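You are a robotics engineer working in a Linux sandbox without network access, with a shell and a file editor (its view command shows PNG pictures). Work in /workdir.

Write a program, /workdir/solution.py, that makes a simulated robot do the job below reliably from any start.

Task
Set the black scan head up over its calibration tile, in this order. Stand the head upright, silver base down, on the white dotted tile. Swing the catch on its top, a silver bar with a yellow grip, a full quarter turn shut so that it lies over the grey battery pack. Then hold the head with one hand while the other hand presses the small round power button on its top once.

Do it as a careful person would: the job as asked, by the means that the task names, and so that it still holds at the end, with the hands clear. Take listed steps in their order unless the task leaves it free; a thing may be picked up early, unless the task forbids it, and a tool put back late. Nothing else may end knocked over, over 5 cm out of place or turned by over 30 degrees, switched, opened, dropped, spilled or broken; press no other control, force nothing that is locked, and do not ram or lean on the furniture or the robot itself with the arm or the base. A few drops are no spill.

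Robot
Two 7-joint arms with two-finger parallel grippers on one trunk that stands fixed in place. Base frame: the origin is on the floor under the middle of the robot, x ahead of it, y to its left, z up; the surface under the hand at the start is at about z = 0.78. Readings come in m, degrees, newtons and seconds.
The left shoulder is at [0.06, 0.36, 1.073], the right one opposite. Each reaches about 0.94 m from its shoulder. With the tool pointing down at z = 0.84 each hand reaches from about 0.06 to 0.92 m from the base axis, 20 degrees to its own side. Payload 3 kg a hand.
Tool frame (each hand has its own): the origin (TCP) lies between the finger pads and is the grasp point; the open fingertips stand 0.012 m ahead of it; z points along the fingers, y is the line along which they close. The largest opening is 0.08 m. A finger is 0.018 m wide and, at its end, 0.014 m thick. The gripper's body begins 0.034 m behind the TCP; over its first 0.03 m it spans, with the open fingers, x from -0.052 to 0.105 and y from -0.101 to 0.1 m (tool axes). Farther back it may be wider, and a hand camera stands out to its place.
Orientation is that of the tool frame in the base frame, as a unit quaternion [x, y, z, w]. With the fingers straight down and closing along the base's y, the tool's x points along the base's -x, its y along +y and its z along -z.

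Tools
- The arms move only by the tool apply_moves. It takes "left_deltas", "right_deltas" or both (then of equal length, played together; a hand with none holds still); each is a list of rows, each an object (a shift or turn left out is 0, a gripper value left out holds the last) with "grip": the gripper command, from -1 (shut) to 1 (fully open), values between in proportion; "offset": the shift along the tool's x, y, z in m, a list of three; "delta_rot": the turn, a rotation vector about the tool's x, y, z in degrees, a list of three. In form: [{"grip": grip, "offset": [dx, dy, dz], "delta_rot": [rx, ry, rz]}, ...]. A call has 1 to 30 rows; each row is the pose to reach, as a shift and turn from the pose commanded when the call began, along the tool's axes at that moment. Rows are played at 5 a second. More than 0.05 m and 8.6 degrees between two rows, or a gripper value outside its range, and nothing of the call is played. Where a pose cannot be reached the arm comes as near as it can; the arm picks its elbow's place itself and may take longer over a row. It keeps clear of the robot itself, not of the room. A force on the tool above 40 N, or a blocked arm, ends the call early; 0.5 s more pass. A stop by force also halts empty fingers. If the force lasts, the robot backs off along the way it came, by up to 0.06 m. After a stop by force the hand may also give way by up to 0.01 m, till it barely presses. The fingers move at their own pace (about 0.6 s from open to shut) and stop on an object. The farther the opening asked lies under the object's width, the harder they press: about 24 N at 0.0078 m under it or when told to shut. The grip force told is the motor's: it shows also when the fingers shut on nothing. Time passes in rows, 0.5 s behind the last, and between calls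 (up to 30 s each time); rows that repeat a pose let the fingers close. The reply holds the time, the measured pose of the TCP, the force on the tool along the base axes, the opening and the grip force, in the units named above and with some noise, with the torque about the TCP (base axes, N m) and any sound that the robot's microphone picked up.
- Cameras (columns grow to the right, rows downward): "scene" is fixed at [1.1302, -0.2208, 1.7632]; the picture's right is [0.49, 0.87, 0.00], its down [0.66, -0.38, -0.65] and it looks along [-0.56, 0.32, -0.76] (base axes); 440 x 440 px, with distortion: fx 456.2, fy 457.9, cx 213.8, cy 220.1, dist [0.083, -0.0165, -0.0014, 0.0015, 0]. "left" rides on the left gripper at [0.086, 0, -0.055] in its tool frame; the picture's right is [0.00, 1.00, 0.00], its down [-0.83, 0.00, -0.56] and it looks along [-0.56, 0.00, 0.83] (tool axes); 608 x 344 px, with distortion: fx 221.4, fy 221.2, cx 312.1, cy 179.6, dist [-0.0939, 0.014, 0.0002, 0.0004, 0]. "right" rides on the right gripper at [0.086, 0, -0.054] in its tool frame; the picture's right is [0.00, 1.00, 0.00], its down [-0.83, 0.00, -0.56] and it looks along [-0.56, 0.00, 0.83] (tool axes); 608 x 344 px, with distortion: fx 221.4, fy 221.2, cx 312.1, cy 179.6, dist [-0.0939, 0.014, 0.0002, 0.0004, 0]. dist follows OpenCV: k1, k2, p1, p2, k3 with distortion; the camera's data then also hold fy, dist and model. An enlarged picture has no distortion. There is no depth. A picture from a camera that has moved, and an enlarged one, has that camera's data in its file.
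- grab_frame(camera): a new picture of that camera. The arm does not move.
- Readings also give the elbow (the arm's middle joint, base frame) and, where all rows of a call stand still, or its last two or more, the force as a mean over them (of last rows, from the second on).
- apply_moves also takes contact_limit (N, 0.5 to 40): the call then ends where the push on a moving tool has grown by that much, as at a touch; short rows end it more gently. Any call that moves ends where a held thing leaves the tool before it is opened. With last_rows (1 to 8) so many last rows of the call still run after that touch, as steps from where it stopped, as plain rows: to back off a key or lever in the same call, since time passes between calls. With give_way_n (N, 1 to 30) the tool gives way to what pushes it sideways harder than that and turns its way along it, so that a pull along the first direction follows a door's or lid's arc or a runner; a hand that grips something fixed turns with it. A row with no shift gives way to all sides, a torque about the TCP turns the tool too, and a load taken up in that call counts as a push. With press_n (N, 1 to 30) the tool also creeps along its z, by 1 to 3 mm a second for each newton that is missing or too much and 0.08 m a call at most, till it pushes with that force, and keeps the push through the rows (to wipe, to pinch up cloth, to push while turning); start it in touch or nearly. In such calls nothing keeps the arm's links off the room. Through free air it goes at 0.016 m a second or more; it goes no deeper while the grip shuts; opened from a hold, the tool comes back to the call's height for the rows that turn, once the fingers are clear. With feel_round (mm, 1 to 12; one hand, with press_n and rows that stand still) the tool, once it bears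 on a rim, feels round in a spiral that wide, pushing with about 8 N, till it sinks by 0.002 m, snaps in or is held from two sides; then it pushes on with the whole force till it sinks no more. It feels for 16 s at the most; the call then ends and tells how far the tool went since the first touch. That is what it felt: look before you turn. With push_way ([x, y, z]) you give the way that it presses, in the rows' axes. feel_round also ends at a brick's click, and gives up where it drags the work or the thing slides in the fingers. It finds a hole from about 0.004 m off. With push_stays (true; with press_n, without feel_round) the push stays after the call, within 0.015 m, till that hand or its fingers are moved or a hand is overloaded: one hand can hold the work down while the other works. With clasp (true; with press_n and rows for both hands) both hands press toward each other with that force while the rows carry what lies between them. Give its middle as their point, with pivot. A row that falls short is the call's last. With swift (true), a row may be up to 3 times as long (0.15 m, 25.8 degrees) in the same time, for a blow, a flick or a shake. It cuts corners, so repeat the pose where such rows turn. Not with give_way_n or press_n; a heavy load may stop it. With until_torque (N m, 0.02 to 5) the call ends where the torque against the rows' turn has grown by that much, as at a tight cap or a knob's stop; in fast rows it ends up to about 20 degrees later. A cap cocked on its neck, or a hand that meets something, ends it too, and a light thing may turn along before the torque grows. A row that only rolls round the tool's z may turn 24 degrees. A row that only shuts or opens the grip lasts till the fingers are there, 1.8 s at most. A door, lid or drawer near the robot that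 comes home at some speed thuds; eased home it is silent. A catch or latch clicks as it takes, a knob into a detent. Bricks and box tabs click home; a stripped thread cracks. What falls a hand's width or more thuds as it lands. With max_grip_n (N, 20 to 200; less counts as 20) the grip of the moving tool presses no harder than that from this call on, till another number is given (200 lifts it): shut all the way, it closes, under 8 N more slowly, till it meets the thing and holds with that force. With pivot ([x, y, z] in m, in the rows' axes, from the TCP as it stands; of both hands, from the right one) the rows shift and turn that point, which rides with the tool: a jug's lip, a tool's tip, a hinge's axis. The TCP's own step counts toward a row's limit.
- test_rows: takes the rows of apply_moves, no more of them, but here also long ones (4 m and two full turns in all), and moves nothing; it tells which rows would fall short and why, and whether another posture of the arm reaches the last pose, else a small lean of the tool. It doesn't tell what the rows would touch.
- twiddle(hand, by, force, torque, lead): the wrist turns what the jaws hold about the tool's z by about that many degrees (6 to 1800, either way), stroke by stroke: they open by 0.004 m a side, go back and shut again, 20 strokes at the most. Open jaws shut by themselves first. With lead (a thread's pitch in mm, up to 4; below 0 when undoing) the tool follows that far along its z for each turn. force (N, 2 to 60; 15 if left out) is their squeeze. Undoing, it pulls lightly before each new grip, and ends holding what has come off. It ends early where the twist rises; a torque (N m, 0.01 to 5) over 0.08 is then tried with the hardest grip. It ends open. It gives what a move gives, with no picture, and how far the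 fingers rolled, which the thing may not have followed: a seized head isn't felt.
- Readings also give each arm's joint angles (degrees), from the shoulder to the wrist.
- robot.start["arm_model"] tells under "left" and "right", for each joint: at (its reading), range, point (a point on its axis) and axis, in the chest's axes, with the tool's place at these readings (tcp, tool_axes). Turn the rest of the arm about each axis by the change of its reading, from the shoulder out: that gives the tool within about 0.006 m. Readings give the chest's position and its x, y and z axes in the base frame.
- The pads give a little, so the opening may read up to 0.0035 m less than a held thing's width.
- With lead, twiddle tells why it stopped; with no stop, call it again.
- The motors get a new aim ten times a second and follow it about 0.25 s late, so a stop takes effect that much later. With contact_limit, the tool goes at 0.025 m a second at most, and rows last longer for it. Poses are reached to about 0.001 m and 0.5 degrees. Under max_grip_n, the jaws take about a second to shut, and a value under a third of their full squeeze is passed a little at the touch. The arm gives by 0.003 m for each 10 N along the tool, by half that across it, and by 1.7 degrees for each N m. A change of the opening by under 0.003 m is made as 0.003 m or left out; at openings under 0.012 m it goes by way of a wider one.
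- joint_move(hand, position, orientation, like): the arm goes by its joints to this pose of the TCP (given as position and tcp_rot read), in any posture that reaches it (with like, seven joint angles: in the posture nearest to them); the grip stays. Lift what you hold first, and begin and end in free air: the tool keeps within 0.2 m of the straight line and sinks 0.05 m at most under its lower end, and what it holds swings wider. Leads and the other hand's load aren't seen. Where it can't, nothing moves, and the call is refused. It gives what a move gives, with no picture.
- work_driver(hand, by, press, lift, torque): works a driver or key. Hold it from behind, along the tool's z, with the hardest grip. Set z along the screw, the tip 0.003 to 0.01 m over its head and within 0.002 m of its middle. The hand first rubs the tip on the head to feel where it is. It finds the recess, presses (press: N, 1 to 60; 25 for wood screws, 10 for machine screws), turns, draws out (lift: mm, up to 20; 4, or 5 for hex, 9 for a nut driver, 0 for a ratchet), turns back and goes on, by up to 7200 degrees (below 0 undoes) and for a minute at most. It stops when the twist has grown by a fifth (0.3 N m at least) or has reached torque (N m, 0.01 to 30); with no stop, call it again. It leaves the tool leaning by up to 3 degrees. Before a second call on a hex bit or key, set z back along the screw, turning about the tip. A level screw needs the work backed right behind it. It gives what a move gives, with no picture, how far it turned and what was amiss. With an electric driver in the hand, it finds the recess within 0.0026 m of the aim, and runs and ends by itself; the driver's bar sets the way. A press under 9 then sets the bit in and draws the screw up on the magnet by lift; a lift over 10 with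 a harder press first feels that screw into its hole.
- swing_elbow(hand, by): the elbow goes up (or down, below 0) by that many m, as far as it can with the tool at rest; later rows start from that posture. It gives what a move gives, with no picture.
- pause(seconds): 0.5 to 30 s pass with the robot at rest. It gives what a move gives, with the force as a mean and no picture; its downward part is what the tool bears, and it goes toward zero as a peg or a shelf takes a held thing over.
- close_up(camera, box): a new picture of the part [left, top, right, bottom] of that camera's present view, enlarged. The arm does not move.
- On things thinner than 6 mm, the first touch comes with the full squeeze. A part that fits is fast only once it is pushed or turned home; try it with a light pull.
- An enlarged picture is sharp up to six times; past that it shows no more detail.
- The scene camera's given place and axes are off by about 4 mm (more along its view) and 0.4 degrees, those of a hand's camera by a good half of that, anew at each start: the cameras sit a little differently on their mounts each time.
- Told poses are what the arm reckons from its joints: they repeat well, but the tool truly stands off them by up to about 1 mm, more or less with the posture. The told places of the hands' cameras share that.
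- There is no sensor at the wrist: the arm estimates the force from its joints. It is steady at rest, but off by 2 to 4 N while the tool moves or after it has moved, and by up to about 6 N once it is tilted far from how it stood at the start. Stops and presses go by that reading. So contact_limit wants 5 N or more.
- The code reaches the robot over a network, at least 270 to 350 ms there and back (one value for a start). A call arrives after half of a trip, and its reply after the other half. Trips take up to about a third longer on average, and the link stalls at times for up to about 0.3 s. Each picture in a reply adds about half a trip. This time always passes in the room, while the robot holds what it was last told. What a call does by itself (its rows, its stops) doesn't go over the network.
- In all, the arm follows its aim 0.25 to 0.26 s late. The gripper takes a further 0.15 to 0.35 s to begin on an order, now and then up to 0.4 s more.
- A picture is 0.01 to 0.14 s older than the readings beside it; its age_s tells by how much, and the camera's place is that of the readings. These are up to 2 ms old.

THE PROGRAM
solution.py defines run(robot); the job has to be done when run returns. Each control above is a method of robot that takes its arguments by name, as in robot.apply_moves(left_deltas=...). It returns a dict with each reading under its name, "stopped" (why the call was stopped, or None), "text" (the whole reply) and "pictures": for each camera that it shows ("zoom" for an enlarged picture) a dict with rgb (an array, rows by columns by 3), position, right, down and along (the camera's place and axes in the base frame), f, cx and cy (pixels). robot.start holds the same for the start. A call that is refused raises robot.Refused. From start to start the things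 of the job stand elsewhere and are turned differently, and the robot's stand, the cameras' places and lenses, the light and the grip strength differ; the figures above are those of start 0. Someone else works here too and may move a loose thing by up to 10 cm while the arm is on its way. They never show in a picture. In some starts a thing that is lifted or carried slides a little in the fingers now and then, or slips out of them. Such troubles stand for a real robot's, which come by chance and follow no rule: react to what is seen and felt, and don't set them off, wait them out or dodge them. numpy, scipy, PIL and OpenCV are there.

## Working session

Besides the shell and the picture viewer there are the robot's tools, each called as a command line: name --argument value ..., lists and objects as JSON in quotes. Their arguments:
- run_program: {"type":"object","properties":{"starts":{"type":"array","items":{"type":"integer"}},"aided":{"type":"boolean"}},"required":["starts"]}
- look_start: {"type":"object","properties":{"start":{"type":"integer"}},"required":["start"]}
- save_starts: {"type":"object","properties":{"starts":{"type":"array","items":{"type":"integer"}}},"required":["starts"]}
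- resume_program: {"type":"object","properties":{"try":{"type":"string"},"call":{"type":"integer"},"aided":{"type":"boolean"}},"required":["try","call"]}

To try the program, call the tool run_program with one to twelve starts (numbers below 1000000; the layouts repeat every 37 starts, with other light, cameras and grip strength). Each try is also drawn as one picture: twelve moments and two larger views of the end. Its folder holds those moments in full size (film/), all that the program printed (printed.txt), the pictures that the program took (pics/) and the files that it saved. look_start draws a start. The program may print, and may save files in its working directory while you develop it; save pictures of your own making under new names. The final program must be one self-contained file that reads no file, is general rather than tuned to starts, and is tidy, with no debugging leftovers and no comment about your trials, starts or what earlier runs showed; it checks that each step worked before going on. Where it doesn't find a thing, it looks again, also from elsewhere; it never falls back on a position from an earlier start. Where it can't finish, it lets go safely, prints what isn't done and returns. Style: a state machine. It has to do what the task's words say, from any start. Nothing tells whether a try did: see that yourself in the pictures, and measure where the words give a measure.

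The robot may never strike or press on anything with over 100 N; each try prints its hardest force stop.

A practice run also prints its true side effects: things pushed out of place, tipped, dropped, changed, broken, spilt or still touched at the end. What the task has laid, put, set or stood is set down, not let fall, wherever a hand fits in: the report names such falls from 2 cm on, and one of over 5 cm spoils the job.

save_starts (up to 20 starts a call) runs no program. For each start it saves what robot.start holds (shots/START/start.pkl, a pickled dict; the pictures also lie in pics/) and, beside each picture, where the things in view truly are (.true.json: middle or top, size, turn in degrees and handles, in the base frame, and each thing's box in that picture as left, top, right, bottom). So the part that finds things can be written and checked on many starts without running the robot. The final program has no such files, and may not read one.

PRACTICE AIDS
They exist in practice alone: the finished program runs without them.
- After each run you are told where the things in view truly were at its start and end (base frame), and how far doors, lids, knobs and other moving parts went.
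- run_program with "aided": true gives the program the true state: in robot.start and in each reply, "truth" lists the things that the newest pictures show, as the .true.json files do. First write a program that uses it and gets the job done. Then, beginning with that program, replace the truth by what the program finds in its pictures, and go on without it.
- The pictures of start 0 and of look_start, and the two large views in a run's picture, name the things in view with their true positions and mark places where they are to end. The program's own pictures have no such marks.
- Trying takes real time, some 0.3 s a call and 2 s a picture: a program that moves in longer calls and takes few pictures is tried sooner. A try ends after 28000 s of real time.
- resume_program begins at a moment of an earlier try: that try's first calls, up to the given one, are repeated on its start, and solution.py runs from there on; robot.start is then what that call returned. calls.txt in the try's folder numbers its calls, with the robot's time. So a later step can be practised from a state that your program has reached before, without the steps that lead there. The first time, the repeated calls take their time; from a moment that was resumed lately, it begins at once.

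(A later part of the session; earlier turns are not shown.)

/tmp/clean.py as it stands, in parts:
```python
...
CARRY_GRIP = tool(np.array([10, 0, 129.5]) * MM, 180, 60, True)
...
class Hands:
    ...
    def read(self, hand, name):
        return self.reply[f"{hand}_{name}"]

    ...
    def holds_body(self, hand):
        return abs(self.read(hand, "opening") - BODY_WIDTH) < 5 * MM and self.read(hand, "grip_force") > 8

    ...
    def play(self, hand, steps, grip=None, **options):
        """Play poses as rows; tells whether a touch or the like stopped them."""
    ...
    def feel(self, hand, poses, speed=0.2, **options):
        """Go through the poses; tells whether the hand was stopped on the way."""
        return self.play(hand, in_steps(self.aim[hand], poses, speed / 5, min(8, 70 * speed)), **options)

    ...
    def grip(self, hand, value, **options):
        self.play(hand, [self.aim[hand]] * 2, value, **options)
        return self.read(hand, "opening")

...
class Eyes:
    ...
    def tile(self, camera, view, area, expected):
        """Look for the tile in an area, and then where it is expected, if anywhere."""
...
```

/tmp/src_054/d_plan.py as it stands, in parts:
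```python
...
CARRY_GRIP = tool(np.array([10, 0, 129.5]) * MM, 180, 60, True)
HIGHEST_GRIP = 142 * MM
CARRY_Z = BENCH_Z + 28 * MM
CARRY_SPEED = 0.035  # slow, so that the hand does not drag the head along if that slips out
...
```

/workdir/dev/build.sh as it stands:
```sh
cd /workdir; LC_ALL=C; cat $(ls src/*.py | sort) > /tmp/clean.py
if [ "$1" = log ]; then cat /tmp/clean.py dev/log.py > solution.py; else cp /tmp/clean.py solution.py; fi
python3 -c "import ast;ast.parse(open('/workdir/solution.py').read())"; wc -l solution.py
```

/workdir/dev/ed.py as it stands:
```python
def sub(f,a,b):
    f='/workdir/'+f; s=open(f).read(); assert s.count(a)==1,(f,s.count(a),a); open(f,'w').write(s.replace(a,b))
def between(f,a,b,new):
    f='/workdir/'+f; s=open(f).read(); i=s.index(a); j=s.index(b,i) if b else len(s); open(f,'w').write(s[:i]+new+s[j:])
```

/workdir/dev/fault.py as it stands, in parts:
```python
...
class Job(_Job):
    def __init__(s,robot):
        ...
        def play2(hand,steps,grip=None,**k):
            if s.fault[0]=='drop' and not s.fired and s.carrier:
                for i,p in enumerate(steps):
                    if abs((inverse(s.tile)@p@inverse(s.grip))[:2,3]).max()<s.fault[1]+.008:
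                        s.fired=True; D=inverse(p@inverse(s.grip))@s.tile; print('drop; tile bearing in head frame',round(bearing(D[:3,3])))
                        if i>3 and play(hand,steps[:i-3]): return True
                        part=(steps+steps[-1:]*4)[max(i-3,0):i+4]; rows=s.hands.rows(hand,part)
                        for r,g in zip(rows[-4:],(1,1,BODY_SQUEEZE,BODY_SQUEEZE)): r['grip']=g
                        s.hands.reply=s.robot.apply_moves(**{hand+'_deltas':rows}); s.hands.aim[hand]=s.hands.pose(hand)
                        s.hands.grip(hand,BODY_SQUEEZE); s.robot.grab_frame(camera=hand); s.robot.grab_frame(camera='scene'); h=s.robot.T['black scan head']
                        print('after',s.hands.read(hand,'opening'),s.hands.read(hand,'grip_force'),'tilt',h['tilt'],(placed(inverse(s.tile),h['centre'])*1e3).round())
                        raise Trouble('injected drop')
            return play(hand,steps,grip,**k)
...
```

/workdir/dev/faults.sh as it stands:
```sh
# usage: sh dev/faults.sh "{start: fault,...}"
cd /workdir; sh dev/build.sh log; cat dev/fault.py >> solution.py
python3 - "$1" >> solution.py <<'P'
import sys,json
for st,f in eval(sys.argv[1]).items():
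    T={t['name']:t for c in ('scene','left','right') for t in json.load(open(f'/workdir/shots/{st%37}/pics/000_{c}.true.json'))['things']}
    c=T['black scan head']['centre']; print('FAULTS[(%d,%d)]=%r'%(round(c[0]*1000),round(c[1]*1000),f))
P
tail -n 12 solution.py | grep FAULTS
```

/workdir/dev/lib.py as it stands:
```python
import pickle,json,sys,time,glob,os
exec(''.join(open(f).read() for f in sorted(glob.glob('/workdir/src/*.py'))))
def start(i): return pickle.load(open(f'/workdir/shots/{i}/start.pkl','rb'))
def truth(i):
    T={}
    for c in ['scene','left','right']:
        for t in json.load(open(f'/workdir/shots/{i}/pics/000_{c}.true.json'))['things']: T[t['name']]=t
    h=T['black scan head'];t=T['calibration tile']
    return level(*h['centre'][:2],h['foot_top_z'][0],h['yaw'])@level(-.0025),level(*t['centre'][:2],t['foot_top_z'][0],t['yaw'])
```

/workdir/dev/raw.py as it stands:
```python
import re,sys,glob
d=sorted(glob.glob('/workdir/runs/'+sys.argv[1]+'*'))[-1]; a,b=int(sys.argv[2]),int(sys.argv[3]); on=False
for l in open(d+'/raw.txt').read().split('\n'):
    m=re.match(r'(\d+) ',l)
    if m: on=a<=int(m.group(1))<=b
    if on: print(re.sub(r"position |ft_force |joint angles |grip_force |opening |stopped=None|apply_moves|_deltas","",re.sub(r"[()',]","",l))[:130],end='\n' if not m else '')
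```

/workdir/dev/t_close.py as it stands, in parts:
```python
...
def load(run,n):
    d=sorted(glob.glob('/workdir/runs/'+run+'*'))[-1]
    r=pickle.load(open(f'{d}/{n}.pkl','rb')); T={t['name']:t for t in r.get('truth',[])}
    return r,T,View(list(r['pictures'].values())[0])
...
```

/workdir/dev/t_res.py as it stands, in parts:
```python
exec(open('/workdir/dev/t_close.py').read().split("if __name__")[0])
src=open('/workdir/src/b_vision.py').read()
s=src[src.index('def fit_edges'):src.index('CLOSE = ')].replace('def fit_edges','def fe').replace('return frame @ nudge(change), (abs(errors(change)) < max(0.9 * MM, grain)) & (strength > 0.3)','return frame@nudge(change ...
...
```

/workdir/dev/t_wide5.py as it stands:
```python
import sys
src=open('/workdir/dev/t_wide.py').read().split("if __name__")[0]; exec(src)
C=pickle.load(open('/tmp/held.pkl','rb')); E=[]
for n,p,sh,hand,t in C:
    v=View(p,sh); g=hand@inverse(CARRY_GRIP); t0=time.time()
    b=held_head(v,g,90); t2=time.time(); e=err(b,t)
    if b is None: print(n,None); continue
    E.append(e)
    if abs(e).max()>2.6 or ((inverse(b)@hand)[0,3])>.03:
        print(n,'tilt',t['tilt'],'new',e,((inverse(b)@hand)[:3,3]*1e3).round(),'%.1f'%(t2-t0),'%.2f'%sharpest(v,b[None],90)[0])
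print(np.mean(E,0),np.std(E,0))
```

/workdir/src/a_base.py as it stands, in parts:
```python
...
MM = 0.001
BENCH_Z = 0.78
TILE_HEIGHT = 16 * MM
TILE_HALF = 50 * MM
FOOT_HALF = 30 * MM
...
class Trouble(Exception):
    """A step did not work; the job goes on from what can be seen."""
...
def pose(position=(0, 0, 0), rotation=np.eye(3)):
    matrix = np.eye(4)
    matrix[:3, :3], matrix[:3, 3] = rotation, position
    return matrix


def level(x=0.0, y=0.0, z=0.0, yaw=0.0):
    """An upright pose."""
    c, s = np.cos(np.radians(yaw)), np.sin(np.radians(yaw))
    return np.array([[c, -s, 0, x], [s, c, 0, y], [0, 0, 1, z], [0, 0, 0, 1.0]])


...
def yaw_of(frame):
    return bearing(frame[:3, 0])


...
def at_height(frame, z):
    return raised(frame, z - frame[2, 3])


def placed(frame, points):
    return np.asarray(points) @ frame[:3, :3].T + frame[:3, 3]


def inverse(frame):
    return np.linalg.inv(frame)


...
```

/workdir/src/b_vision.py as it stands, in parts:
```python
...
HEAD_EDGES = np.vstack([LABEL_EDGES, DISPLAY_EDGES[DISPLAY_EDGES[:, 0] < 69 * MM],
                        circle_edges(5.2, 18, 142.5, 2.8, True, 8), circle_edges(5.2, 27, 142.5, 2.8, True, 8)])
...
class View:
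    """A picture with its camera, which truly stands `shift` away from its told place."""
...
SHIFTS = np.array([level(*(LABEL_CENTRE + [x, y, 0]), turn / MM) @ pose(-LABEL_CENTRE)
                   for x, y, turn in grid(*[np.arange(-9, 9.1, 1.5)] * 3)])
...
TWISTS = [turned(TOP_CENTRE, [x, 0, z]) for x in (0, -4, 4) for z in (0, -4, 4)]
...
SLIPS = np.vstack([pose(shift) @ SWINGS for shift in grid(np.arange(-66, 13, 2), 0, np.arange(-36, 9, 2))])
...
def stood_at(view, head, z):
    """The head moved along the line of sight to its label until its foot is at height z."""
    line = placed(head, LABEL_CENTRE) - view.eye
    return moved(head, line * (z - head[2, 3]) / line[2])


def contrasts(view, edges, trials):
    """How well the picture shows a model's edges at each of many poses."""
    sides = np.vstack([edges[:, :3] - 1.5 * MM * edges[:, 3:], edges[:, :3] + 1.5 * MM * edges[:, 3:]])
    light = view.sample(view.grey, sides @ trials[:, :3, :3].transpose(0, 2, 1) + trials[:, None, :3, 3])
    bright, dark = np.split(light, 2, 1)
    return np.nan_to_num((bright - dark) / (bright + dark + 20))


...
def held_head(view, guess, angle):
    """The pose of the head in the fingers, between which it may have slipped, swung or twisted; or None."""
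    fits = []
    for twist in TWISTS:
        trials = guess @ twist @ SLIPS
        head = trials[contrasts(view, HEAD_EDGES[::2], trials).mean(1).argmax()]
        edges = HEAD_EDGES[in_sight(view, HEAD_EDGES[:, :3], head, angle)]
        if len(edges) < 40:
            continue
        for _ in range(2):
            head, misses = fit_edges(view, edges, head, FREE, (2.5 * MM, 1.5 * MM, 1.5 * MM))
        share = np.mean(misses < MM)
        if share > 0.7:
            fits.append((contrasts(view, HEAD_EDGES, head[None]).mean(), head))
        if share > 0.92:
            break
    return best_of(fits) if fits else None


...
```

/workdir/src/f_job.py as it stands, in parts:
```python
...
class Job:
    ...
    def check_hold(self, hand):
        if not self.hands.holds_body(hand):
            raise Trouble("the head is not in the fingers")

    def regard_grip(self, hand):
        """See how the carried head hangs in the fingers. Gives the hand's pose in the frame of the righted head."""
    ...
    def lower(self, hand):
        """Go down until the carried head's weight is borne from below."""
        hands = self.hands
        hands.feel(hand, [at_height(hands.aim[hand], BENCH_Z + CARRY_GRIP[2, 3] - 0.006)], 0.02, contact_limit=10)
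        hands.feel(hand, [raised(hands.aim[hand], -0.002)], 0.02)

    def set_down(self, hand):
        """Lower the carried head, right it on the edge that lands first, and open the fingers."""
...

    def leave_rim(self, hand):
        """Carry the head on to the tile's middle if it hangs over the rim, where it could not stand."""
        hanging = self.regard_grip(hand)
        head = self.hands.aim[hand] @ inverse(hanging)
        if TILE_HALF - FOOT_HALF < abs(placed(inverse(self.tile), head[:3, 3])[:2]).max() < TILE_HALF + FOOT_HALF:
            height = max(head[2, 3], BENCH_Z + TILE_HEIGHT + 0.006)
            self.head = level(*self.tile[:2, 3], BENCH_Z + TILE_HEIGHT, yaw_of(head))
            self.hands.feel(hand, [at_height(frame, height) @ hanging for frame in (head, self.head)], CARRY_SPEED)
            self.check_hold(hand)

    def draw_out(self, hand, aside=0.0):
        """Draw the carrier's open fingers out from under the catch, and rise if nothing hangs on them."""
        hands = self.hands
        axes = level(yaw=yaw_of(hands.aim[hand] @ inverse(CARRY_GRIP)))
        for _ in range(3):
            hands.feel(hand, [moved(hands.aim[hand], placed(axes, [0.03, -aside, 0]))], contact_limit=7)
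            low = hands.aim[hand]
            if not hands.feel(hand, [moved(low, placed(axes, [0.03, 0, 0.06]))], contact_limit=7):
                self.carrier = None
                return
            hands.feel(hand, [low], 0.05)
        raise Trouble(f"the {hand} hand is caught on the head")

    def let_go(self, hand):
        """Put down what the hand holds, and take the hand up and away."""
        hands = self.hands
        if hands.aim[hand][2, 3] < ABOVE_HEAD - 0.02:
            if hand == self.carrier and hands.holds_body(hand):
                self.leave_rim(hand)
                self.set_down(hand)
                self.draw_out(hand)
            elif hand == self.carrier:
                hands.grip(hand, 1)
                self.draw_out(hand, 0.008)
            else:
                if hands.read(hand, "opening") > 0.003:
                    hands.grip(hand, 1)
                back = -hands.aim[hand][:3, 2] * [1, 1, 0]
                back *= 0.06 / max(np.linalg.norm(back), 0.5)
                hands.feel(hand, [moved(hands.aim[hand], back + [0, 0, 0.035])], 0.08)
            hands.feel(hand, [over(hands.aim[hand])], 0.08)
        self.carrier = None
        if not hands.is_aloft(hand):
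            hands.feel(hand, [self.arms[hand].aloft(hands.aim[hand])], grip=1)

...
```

```bash
cd /workdir; cat > dev/t_wide6.py <<'E'
exec(open('/workdir/dev/lib.py').read())
import re
O={}; exec(''.join(open(f).read() for f in sorted(glob.glob('/tmp/src_054/*.py'))),O)
s=start(0); D=[]
for d in sorted(glob.glob('/workdir/runs/051*')+glob.glob('/workdir/runs/054*')+glob.glob('/workdir/runs/036*')):
    for l in open(d+'/log.txt'):
        m=re.match(r'(\d+)\s+held',l)
        if not m: continue
        r=pickle.load(open(d+'/p%03d.pkl'%int(m[1]),'rb')); h,p=next(iter(r['pictures'].items()))
        T0=pose(s[h+'_position'],Rotation.from_quat(s[h+'_tcp_rot']).as_matrix()); v0=View(s['pictures'][h]); v=View(p)
        hand=pose(v.eye,v.axes.T)@inverse(pose(v0.eye,v0.axes.T))@T0; g=hand@inverse(CARRY_GRIP)
        a=O['held_head'](v,g,90); t0=time.time(); b=held_head(v,g,90); t=time.time()-t0
        if a is None or b is None: print(d,m[1],a is None,b is None); continue
        e=(inverse(a)@b)[:3,3]*1e3; D.append([*abs(e),t])
        if abs(e).max()>2: print(d,m[1],e.round(1),((inverse(a)@hand)[:3,3]*1e3).round(),((inverse(b)@hand)[:3,3]*1e3).round(),'%.2f %.2f'%(contrasts(v,HEAD_EDGES,a[None]).mean(),contrasts(v,HEAD_EDGES,b[None]).mean()),'%.1f'%t)
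print(len(D),np.mean(D,0))
E
python3 dev/t_wide6.py
```

```text
/workdir/runs/036_start240 30 [-2.7  0.9 -0.6] [  5.   3. 131.] [  6.   2. 131.] 0.21 0.20 0.4
/workdir/runs/036_start240 38 [-2.4  0.5 -0.5] [  5.   3. 131.] [  6.   2. 132.] 0.19 0.22 0.3
/workdir/runs/051_start305 15 [-2.8 -0.6 -0.6] [  7.  -2. 131.] [  8.  -1. 132.] 0.19 0.20 0.2
/workdir/runs/054_start309 45 [-45.2   5.   -1.9] [ 10.   2. 130.] [ 18.  -2. 142.] 0.18 0.21 0.7
/workdir/runs/054_start309 48 [-39.4   8.6  -2.6] [ 10.   2. 130.] [ 17.  -2. 140.] 0.18 0.21 0.7
/workdir/runs/054_start311 15 [ 3.9 -1.   5.2] [  7.  -2. 130.] [  4.  -0. 125.] 0.18 0.14 0.1
/workdir/runs/054_start311 89 [-3.2 -0.1 -0.8] [ 10.   2. 126.] [ 10.   2. 127.] 0.21 0.21 0.1
151 [0.78660956 0.3623122  0.11121912 0.18683978]
```

```bash
cd /workdir; python3 - <<'E'
exec(open('dev/ed.py').read())
sub('src/b_vision.py','''    fits = []
    for twist in TWISTS:
        trials = guess @ twist @ SLIPS
''','''    near = np.vstack([stood_at(view, guess, guess[2, 3] + rise) @ SHIFTS for rise in np.arange(-16, 5, 4) * MM])
    fits = []
    for trials in [near] + [guess @ twist @ SLIPS for twist in TWISTS]:
''')
E
python3 dev/t_wide5.py; python3 dev/t_wide6.py
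```

```text
055_start19 29 tilt 11 new [0.6 0.2 0.9 0.6] [ 53.  -1. 142.] 0.4 0.53
055_start9 30 tilt 13 new [-0.5 -0.1  0.5 -0.8] [ 56.  -0. 140.] 0.4 0.56
056_start19 27 tilt 11 new [1.  0.8 0.3 0.7] [ 54.  -1. 143.] 0.3 0.54
056_start19 31 tilt 0 new [1.  0.2 1.  0.6] [ 53.  -1. 143.] 0.3 0.48
056_start35 16 tilt 0 new [2.8 0.5 0.9 0.2] [ 10.  -0. 129.] 0.2 0.36
056_start8 31 tilt 18 new [0.7 0.8 0.8 0.1] [ 64.  -0. 136.] 0.2 0.54
056_start8 35 tilt 7 new [ 1.8 -0.2 -0.4  1.3] [ 65.  -0. 136.] 0.2 0.60
056_start9 28 tilt 13 new [ 0.  -0.1  0.6 -0.1] [ 57.  -0. 140.] 0.4 0.55
056_start9 32 tilt 1 new [-0.2 -0.4  0.9 -0. ] [ 58.  -0. 140.] 0.3 0.53
[1.07156863 0.32941176 1.12058824 0.06470588] [0.68117221 0.67672629 0.62203623 0.50944935]
/workdir/runs/054_start312 71 [-0.9 -3.6 -0.2] [ 10.   1. 136.] [ 10.   2. 136.] 0.24 0.23 0.1
/workdir/runs/054_start312 79 [ 3.1 -0.9  0.9] [ 10.   1. 136.] [  9.   1. 135.] 0.24 0.25 0.1
/workdir/runs/054_start312 83 [ 3.1 -0.9  0.8] [ 10.   1. 136.] [  9.   1. 135.] 0.24 0.25 0.1
151 [0.19509199 0.24852605 0.05285414 0.15217671]
```

```bash
cd /workdir; python3 - <<'E'
exec(open('dev/ed.py').read())
sub('dev/fault.py',"if s.fault[0]=='drop' and","if s.fault[0] in('drop','slide') and")
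sub('dev/fault.py',"                        raise Trouble('injected drop')","""                        if s.fault[0]=='slide' and s.hands.holds_body(hand): return play(hand,steps[i+4:] or steps[-1:],grip,**k)
                        raise Trouble('injected drop')""")
E
sh dev/faults.sh "{8:('drop',.06),9:('drop',.066),19:('slide',.072),10:('slide',.062),1:('slide',.066),11:('slide',.07),7:('slide',.068),35:('slide',.066)}"
```

```text
1787 solution.py
FAULTS[(641,103)]=('drop', 0.06)
FAULTS[(506,-21)]=('drop', 0.066)
FAULTS[(525,-25)]=('slide', 0.072)
FAULTS[(604,-8)]=('slide', 0.062)
FAULTS[(595,-52)]=('slide', 0.066)
FAULTS[(691,-137)]=('slide', 0.07)
FAULTS[(470,-96)]=('slide', 0.068)
FAULTS[(464,-69)]=('slide', 0.066)
```

run_program --starts '[8,9,19,10,1,11,7,35]' --aided true

```text
start 8: the program ran to its end; ended at 145 s after 84 calls; force stops 0; side effects: none; picture: runs/057_start8/film.png
truly, at the start (base frame, m): black scan head middle [0.641, 0.103, 0.868], turned 19.0 degrees; calibration tile middle [0.771, 0.268, 0.788], turned 28.0 degrees; pack catch lever middle [0.646, 0.092, 0.964], turned to 90.0 degrees (shut 0.0, open 90.0); scan head power button middle [0.68, 0.137, 0.923], slid to -0.0 (shut 0.0, open 0.002); battery pack middle [0.605, 0.09, 0.939], turned 19.0 degrees
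truly, at the end (base frame, m): black scan head middle [0.772, 0.278, 0.884], turned 61.0 degrees; calibration tile middle [0.772, 0.268, 0.788], turned 28.0 degrees; pack catch lever middle [0.767, 0.268, 0.98], turned to 0.0 degrees (shut 0.0, open 90.0); scan head power button middle [0.779, 0.33, 0.939], slid to -0.0 (shut 0.0, open 0.002); battery pack middle [0.753, 0.245, 0.955], turned 61.0 degrees
truly, parts that move: pack catch lever turns from 0 (shut) to 90 (open) degrees: 90 at the start, -0 to 90 on the way, 0 at the end; scan head power button slides from 0 (shut) to 2 (open) mm: -0 at the start, -0 to 1.5 on the way, -0 at the end
FAULT ('drop', 0.06)
drop; tile bearing in head frame -4
after 0.074 26.2 tilt 2 [-66. -38. 104.]
carry_head: injected drop
Done: the head stands on the tile
Done: the catch is shut
Done: the power button was pressed
Done: the tile is in its place

start 9: the program ran to its end; ended at 234 s after 155 calls; force stops 0; side effects: calibration tile was pushed out of place; picture: runs/057_start9/film.png
truly, at the start (base frame, m): black scan head middle [0.506, -0.021, 0.868], turned 40.0 degrees; calibration tile middle [0.728, 0.129, 0.788], turned -101.0 degrees; pack catch lever middle [0.515, -0.03, 0.964], turned to 90.0 degrees (shut 0.0, open 90.0); scan head power button middle [0.531, 0.024, 0.923], slid to -0.0 (shut 0.0, open 0.002); battery pack middle [0.476, -0.046, 0.939], turned 40.0 degrees
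truly, at the end (base frame, m): black scan head middle [0.785, 0.184, 0.884], turned 81.0 degrees; calibration tile middle [0.785, 0.181, 0.788], turned -100.0 degrees; pack catch lever middle [0.783, 0.173, 0.98], turned to 0.0 degrees (shut 0.0, open 90.0); scan head power button middle [0.773, 0.235, 0.939], slid to -0.0 (shut 0.0, open 0.002); battery pack middle [0.779, 0.147, 0.955], turned 81.0 degrees
truly, parts that move: pack catch lever turns from 0 (shut) to 90 (open) degrees: 90 at the start, -0 to 90 on the way, 0 at the end; scan head power button slides from 0 (shut) to 2 (open) mm: -0 at the start, -0 to 1.5 on the way, -0 at the end
FAULT ('drop', 0.066)
drop; tile bearing in head frame -41
after 0.0752 33.6 tilt 14 [ 88. -60.  97.]
carry_head: injected drop
carry_head: the head stands elsewhere than it was thought to
Done: the head stands on the tile
Done: the catch is shut
Done: the power button was pressed
Done: the tile is in its place

start 19: the program ran to its end; ended at 159 s after 97 calls; force stops 0; side effects: none; picture: runs/057_start19/film.png
truly, at the start (base frame, m): black scan head middle [0.525, -0.025, 0.868], turned 19.0 degrees; calibration tile middle [0.728, 0.064, 0.788], turned -122.0 degrees; pack catch lever middle [0.53, -0.036, 0.964], turned to 90.0 degrees (shut 0.0, open 90.0); scan head power button middle [0.564, 0.01, 0.923], slid to -0.0 (shut 0.0, open 0.002); battery pack middle [0.489, -0.037, 0.939], turned 19.0 degrees
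truly, at the end (base frame, m): black scan head middle [0.731, 0.062, 0.884], turned 90.0 degrees; calibration tile middle [0.73, 0.064, 0.788], turned -121.0 degrees; pack catch lever middle [0.731, 0.051, 0.98], turned to -0.0 degrees (shut 0.0, open 90.0); scan head power button middle [0.713, 0.111, 0.939], slid to -0.0 (shut 0.0, open 0.002); battery pack middle [0.731, 0.024, 0.955], turned 90.0 degrees; marker pen middle [0.707, -0.283, 0.789], turned 147.0 degrees; wire brush middle [0.612, -0.336, 0.8], turned 139.0 degrees
truly, parts that move: pack catch lever turns from 0 (shut) to 90 (open) degrees: 90 at the start, -0 to 90 on the way, -0 at the end; scan head power button slides from 0 (shut) to 2 (open) mm: -0 at the start, -0 to 1.5 on the way, -0 at the end
FAULT ('slide', 0.072)
drop; tile bearing in head frame -38
after 0.0757 29.4 tilt 12 [ 94. -40.  97.]
Done: the head stands on the tile
Done: the catch is shut
Done: the power button was pressed
Done: the tile is in its place

start 10: the program ran to its end; ended at 156 s after 99 calls; force stops 0; side effects: none; picture: runs/057_start10/film.png
truly, at the start (base frame, m): black scan head middle [0.604, -0.008, 0.868], turned 62.0 degrees; calibration tile middle [0.682, 0.199, 0.788], turned -56.0 degrees; pack catch lever middle [0.616, -0.013, 0.964], turned to 90.0 degrees (shut 0.0, open 90.0); scan head power button middle [0.61, 0.044, 0.923], slid to -0.0 (shut 0.0, open 0.002); battery pack middle [0.586, -0.042, 0.939], turned 62.0 degrees
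truly, at the end (base frame, m): black scan head middle [0.686, 0.204, 0.884], turned 79.0 degrees; calibration tile middle [0.683, 0.202, 0.788], turned -55.0 degrees; pack catch lever middle [0.684, 0.194, 0.98], turned to 0.0 degrees (shut 0.0, open 90.0); scan head power button middle [0.676, 0.256, 0.939], slid to -0.0 (shut 0.0, open 0.002); battery pack middle [0.679, 0.167, 0.955], turned 80.0 degrees
truly, parts that move: pack catch lever turns from 0 (shut) to 90 (open) degrees: 90 at the start, -0 to 90 on the way, 0 at the end; scan head power button slides from 0 (shut) to 2 (open) mm: -0 at the start, -0 to 1.5 on the way, -0 at the end
FAULT ('slide', 0.062)
drop; tile bearing in head frame -6
after 0.0753 22.3 tilt 17 [ 59. -83.  99.]
Done: the head stands on the tile
Done: the catch is shut
Done: the power button was pressed
Done: the tile is in its place

start 1: the program ran to its end; ended at 128 s after 68 calls; force stops 0; side effects: none; picture: runs/057_start1/film.png
truly, at the start (base frame, m): black scan head middle [0.595, -0.052, 0.868], turned 142.0 degrees; calibration tile middle [0.684, 0.228, 0.788], turned 78.0 degrees; pack catch lever middle [0.601, -0.042, 0.964], turned to 90.0 degrees (shut 0.0, open 90.0); scan head power button middle [0.545, -0.038, 0.923], slid to -0.0 (shut 0.0, open 0.002); battery pack middle [0.625, -0.076, 0.939], turned 142.0 degrees; wire brush middle [0.576, -0.371, 0.8], turned 139.0 degrees; marker pen middle [0.672, -0.318, 0.789], turned 147.0 degrees
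truly, at the end (base frame, m): black scan head middle [0.684, 0.231, 0.884], turned -100.0 degrees; calibration tile middle [0.684, 0.229, 0.788], turned 78.0 degrees; pack catch lever middle [0.686, 0.241, 0.98], turned to 0.0 degrees (shut 0.0, open 90.0); scan head power button middle [0.694, 0.18, 0.939], slid to -0.0 (shut 0.0, open 0.002); battery pack middle [0.69, 0.268, 0.955], turned -100.0 degrees
truly, parts that move: pack catch lever turns from 0 (shut) to 90 (open) degrees: 90 at the start, -0 to 90 on the way, 0 at the end; scan head power button slides from 0 (shut) to 2 (open) mm: -0 at the start, -0 to 1.4 on the way, -0 at the end
FAULT ('slide', 0.066)
drop; tile bearing in head frame -161
after 0.0749 43.5 tilt 0 [-60.   8. 104.]
Done: the head stands on the tile
Done: the catch is shut
Done: the power button was pressed
Done: the tile is in its place

start 11: the program ran to its end; ended at 129 s after 74 calls; force stops 0; side effects: none; picture: runs/057_start11/film.png
truly, at the start (base frame, m): black scan head middle [0.691, -0.137, 0.868], turned -111.0 degrees; calibration tile middle [0.739, 0.141, 0.788], turned -18.0 degrees; pack catch lever middle [0.679, -0.134, 0.964], turned to 90.0 degrees (shut 0.0, open 90.0); scan head power button middle [0.692, -0.189, 0.923], slid to -0.0 (shut 0.0, open 0.002); battery pack middle [0.705, -0.101, 0.939], turned -111.0 degrees; near clamp arm middle [0.976, -0.569, 1.13], turned to -0.3 degrees (shut 0.0, open 55.0)
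truly, at the end (base frame, m): black scan head middle [0.733, 0.139, 0.884], turned -92.0 degrees; calibration tile middle [0.739, 0.141, 0.788], turned -18.0 degrees; pack catch lever middle [0.733, 0.15, 0.98], turned to 0.0 degrees (shut 0.0, open 90.0); scan head power button middle [0.75, 0.089, 0.939], slid to -0.0 (shut 0.0, open 0.002); battery pack middle [0.734, 0.177, 0.955], turned -92.0 degrees
truly, parts that move: pack catch lever turns from 0 (shut) to 90 (open) degrees: 90 at the start, -0 to 90 on the way, 0 at the end; scan head power button slides from 0 (shut) to 2 (open) mm: -0 at the start, -0 to 1.5 on the way, -0 at the end; near clamp arm turns from 0 (shut) to 55 (open) degrees: -0.3 at the start, -0.3 to -0.3 on the way, -0.3 at the end
FAULT ('slide', 0.07)
drop; tile bearing in head frame 177
after 0.0739 37.9 tilt 3 [ 14. -63. 106.]
Done: the head stands on the tile
Done: the catch is shut
Done: the power button was pressed
Done: the tile is in its place

start 7: the program ran to its end; ended at 121 s after 69 calls; force stops 0; side effects: none; picture: runs/057_start7/film.png
truly, at the start (base frame, m): black scan head middle [0.47, -0.096, 0.868], turned -75.0 degrees; calibration tile middle [0.666, 0.122, 0.788], turned -21.0 degrees; pack catch lever middle [0.458, -0.1, 0.964], turned to 90.0 degrees (shut 0.0, open 90.0); scan head power button middle [0.501, -0.137, 0.923], slid to -0.0 (shut 0.0, open 0.002); battery pack middle [0.46, -0.059, 0.939], turned -75.0 degrees
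truly, at the end (base frame, m): black scan head middle [0.668, 0.123, 0.884], turned -80.0 degrees; calibration tile middle [0.666, 0.122, 0.788], turned -22.0 degrees; pack catch lever middle [0.666, 0.133, 0.98], turned to 0.0 degrees (shut 0.0, open 90.0); scan head power button middle [0.695, 0.078, 0.939], slid to -0.0 (shut 0.0, open 0.002); battery pack middle [0.662, 0.16, 0.955], turned -80.0 degrees
truly, parts that move: pack catch lever turns from 0 (shut) to 90 (open) degrees: 90 at the start, -0 to 90 on the way, 0 at the end; scan head power button slides from 0 (shut) to 2 (open) mm: -0 at the start, -0 to 1.4 on the way, -0 at the end
FAULT ('slide', 0.068)
drop; tile bearing in head frame 126
after 0.074 42.1 tilt 0 [-18. -53. 104.]
Done: the head stands on the tile
Done: the catch is shut
Done: the power button was pressed
Done: the tile is in its place

start 35: the program ran to its end; ended at 120 s after 70 calls; force stops 0; side effects: none; picture: runs/057_start35/film.png
truly, at the start (base frame, m): black scan head middle [0.464, -0.069, 0.868], turned -55.0 degrees; calibration tile middle [0.646, -0.014, 0.788], turned -98.0 degrees; pack catch lever middle [0.455, -0.077, 0.964], turned to 90.0 degrees (shut 0.0, open 90.0); scan head power button middle [0.507, -0.097, 0.923], slid to -0.0 (shut 0.0, open 0.002); battery pack middle [0.442, -0.037, 0.939], turned -55.0 degrees
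truly, at the end (base frame, m): black scan head middle [0.649, -0.015, 0.884], turned -83.0 degrees; calibration tile middle [0.647, -0.014, 0.788], turned -98.0 degrees; pack catch lever middle [0.647, -0.004, 0.98], turned to 0.0 degrees (shut 0.0, open 90.0); scan head power button middle [0.674, -0.061, 0.939], slid to -0.0 (shut 0.0, open 0.002); battery pack middle [0.644, 0.023, 0.955], turned -83.0 degrees
truly, parts that move: pack catch lever turns from 0 (shut) to 90 (open) degrees: 90 at the start, -0 to 90 on the way, 0 at the end; scan head power button slides from 0 (shut) to 2 (open) mm: -0 at the start, -0 to 1.5 on the way, -0 at the end
FAULT ('slide', 0.066)
drop; tile bearing in head frame 87
after 0.0738 42.3 tilt 0 [ 20. -50. 104.]
Done: the head stands on the tile
Done: the catch is shut
Done: the power button was pressed
Done: the tile is in its place
```

```bash
cd /workdir; cat runs/057_start9/log.txt | cut -c1-150; python3 dev/raw.py 057_start9 22 40 | cut -c1-200
```

```text
0 survey  t=0 real 0
1   tile left ('d0.55', '0,-1,0 -0.1')
2   tile right ('d0.74', '-4,1,0 -0.2')
3   head left None (0, 90.0)
4   head right ('d0.63', '3,2,0 -0.3', 'tilt 0', 86.0, True) (0, 90.0)
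4 carry_head ('left', 1.0) t=0 real 7
9   head left ('d0.32', '-0,-0,0 -0.1', 'tilt 0', 90.0, True) (0, 90.0)
11   head left ('d0.26', '1,-0,0 -0.1', 'tilt 0', 90.0, True) (0, 90.0)
16   held True [ 10.    0.3 129.2] tilt 0.4 ('1,-0,2 -0.3', 0) 34.0
18   tile left None
20   tile right ('d0.87', '-1,-2,-0 -0.3')
21   held True [9.500e+00 1.000e-01 1.288e+02] tilt 0.3 ('1,-0,1 -0.5', 0) 34.4
26   TROUBLE injected drop
26 recover  t=34 real 44
28   held True [ 51.8   0.4 137.8] tilt 13.3 ('0,-0,17 0.1', 13) 33.3
32   held True [ 54.2  -0.  138.9] tilt 21.3 ('0,-0,24 -0.4', 22) 33.6
40 survey  t=62 real 75
45   tile left None
47   tile right None
49   tile scene None
51   head left ('d0.48', '0,0,0 -0.1', 'tilt 0', 82.0, True) (0, 90.0)
51 carry_head ('left', 1.0) t=62 real 90
56   head left ('d0.32', '0,-0,0 -0.1', 'tilt 0', 90.0, True) (0, 90.0)
58   head left ('d0.26', '1,-0,0 -0.1', 'tilt 0', 84.0, True) (0, 90.0)
63   held True [  9.4   1.1 123.7] tilt 1.4 ('1,0,3 -0.2', 1) 33.7
65   held True [ 10.3   0.3 128.1] tilt 2.0 ('1,-0,4 0.0', 2) 34.4
69   held True [  9.9   0.4 128.1] tilt 1.9 ('0,-1,4 -0.5', 2) 34.4
74   head left ('d0.34', '0,-1,19 -1.4', 'tilt 7', 64.0, True) (17, 90.0)
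74   TROUBLE the head stands elsewhere than it was thought to
74 recover  t=105 real 131
76 survey  t=110 real 136
81   tile left None
83   tile right None
85   tile scene ('d1.24', '0,1,0 0.2')
85 carry_head ('left', 1.0) t=110 real 146
90   head left ('d0.32', '23,-4,25 -0.5', 'tilt 16', 90.0, True) (17, 90.0)
92   head left ('d0.26', '25,-4,26 -0.3', 'tilt 17', 90.0, True) (17, 90.0)
97   held True [  9.2   0.3 128.3] tilt 16.8 ('1,0,23 -0.4', 17) 34.2
100   tile left None
103   tile right None
105   tile scene ('d1.24', '0,1,0 0.2')
106   held True [  9.3   0.7 128.9] tilt 16.8 ('1,-0,22 -0.4', 17) 34.2
108   held True [  9.    0.4 129. ] tilt 16.7 ('1,0,22 0.1', 17) 34.5
112   held True [  8.9   0.3 129.3] tilt 16.5 ('1,0,22 -0.4', 17) 33.9
120   head left ('d0.32', '1,-0,0 0.3', 'tilt 0', 90.0, True) (0, 90.0)
121 shut_catch  t=166 real 201
125   head left ('d0.34', '1,0,0 0.5', 'tilt 0', 90.0, True) (0, 90.0)
132   head left ('d0.34', '1,0,0 0.6', 'tilt 0', 0.0, True) (0, 0.0)
133 press_button  t=188 real 221
138   head right ('d0.34', '1,0,0 0.4', 'tilt 0', 0.0, True) (0, 0.0)
140   head right ('d0.28', '2,0,0 0.3', 'tilt 0', 0.0, None) (0, 0.0)
154   head right ('d0.34', '1,0,0 0.2', 'tilt 0', 0.0, False) (0, 0.0)
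155 recover  t=234 real 263
155 END head-tile -0,-0,16 -179.0 tile-home -0,-1,-0 -0.2 real 263
22  {left: 9}     [[0.6244 0.0647 0.9355] [0.4 0.4 -16.8] 0.0741 34.4 [17.3 25.1 4.2 106.6 36.1 53.9 67.4]]
23  {left: 7}     [[0.6604 0.0891 0.9376] [-3.6 -3.8 0.7] 0.0752 33.8 [15.9 26.9 2.5 104.0 38.5 51.7 72.3]]
24  {left: 2}     [[0.6605 0.0892 0.9376] [-3.5 -3.7 0.6] 0.0752 33.6 [15.9 26.9 2.5 104.0 38.5 51.6 72.3]]
27 joint_move {hand: right}     [[0.3602 -0.469 1.373] [0.7 0.7 0.2] 0.08 0.1 [-10.9 -33.9 -5.2 105.5 -2.9 108.5 4.3]]
29  {left: 17}     [[0.7332 0.1472 0.9516] [-2.8 -3.2 -6.8] 0.0741 33.7 [10.9 35.4 0.0 87.3 35.0 62.3 72.2]]
30  {left: 13 contact_limit: 10} stopped=stopped in row 4 left hand: the force on the tool changed by as much as was asked; the co    [[0.7351 0.1469 0.9492] [0.6 -2.2 -5.3] 0.0741 34.2 [10.7 35.8 0.2
31  {left: 1}     [[0.7345 0.1464 0.9491] [-0.1 -5.1 -0.3] 0.0741 33.6 [10.8 35.6 0.2 87.5 35.4 61.6 71.8]]
33  {left: 11}     [[0.7446 0.2014 0.9354] [-1.4 -5.2 10.7] 0.0741 34.4 [-2.7 42.2 5.6 82.7 49.2 73.3 58.2]]
34  {left: 6 contact_limit: 10} stopped=stopped in row 3 left hand: the force on the tool changed by as much as was asked; the com    [[0.745 0.2014 0.9354] [1.1 -3.8 -1.5] 0.0741 34.2 [-2.8 42.2 5.7 
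35  {left: 1}     [[0.7447 0.2016 0.9354] [0.7 -4.4 0.5] 0.0741 34.0 [-2.8 42.2 5.7 82.8 49.2 73.4 58.1]]
36  {left: 2}     [[0.7437 0.2035 0.9328] [1.0 0.4 1.1] 0.08 0.1 [-3.1 42.2 5.9 83.2 49.7 73.2 57.6]]
37  {left: 1 contact_limit: 7}     [[0.7491 0.2331 0.9327] [0.0 -0.3 0.2] 0.08 0.0 [-5.1 43.3 5.1 81.1 48.7 75.8 56.9]]
38  {left: 2 contact_limit: 7}     [[0.7548 0.2637 0.992] [-0.5 -1.4 0.3] 0.08 0.0 [-7.4 40.3 4.4 77.5 47.2 82.2 60.1]]
39  {left: 2}     [[0.7548 0.2635 1.0139] [1.6 0.1 0.2] 0.08 0.1 [-7.6 39.0 4.4 76.8 47.1 83.7 61.7]]
40  {left: 5}     [[0.6723 0.2766 1.1584] [-0.6 -0.3 0.3] 0.08 0.0 [-10.2 16.9 3.8 90.6 47.6 91.3 65.9]]
```

View /workdir/runs/057_start9/film.png

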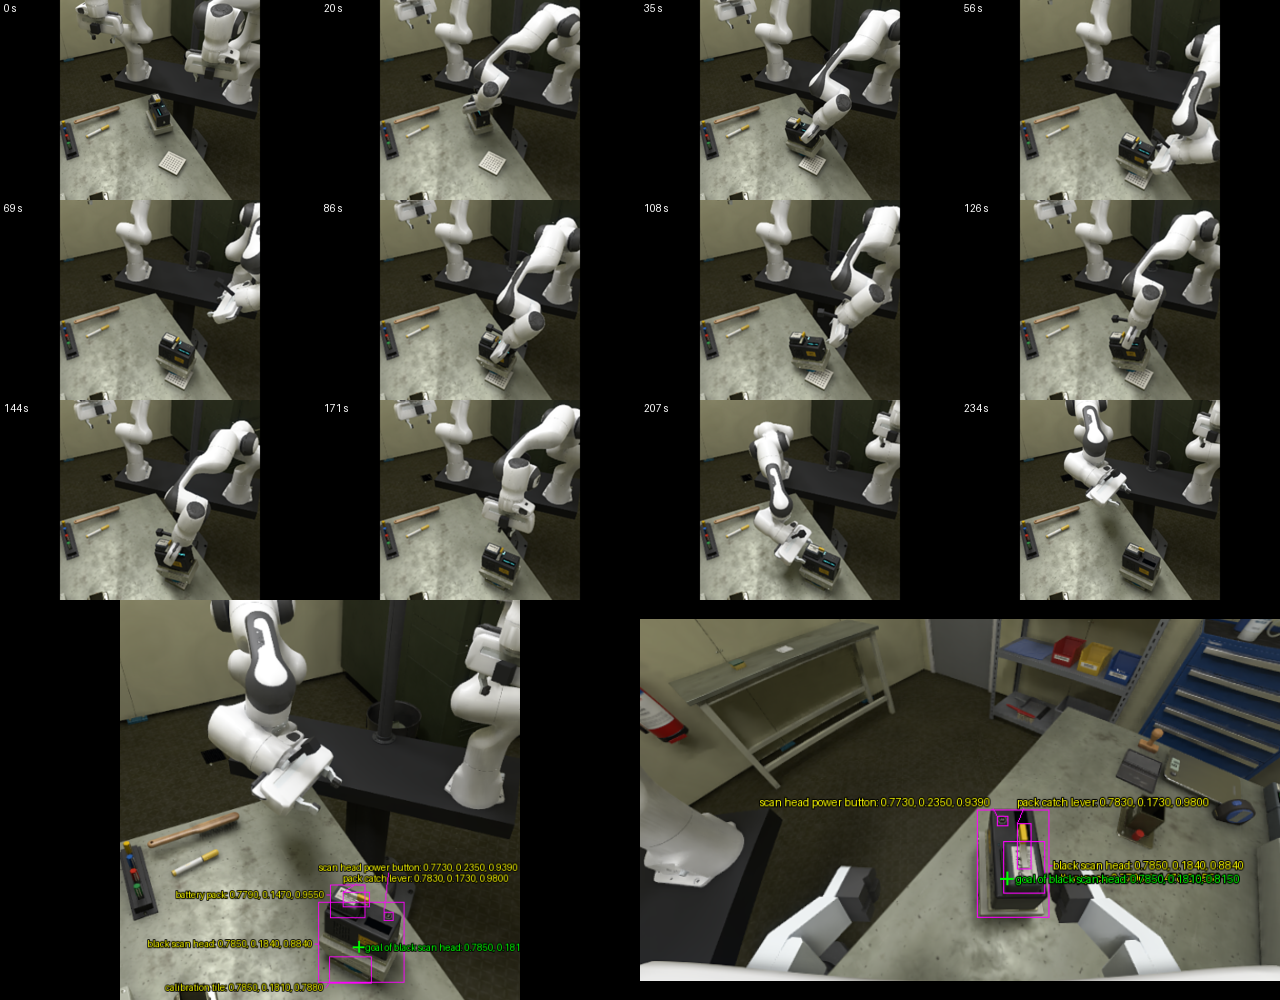

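```bash
cd /workdir; python3 - <<'E'
exec(open('dev/ed.py').read())
between('src/f_job.py','    def leave_rim','    def draw_out','''    def put_by(self, hand):
        """Put the carried head down short of its goal, and on the tile's rim only if it already leans on that."""
        hanging = self.regard_grip(hand)
        head = self.hands.aim[hand] @ inverse(hanging)
        over_rim = abs(abs(placed(inverse(self.tile), head[:3, 3])[:2]).max() - TILE_HALF) < FOOT_HALF + 0.005
        if over_rim and self.grip[0, 3] > FOREMOST_GRIP:
            self.lower(hand)
            self.head = self.hands.aim[hand] @ inverse(self.grip)
            self.hands.grip(hand, 1)
            return
        if over_rim:
            height = max(head[2, 3], BENCH_Z + TILE_HEIGHT + 0.006)
            self.head = level(*self.tile[:2, 3], BENCH_Z + TILE_HEIGHT, yaw_of(head))
            self.hands.feel(hand, [at_height(frame, height) @ hanging for frame in (head, self.head)], CARRY_SPEED)
            self.check_hold(hand)
        self.set_down(hand)

''')
sub('src/f_job.py','''                self.leave_rim(hand)
                self.set_down(hand)
''','''                self.put_by(hand)
''')
sub('src/d_plan.py','HIGHEST_GRIP = 142 * MM','HIGHEST_GRIP, FOREMOST_GRIP = 142 * MM, 35 * MM')
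E
sh dev/faults.sh "{8:('drop',.064),9:('drop',.066),19:('drop',.072),10:('drop',.064),2:('drop',.066),3:('slide',.07)}"
```

```text
1793 solution.py
FAULTS[(641,103)]=('drop', 0.064)
FAULTS[(506,-21)]=('drop', 0.066)
FAULTS[(525,-25)]=('drop', 0.072)
FAULTS[(604,-8)]=('drop', 0.064)
FAULTS[(520,64)]=('drop', 0.066)
FAULTS[(387,344)]=('slide', 0.07)
```

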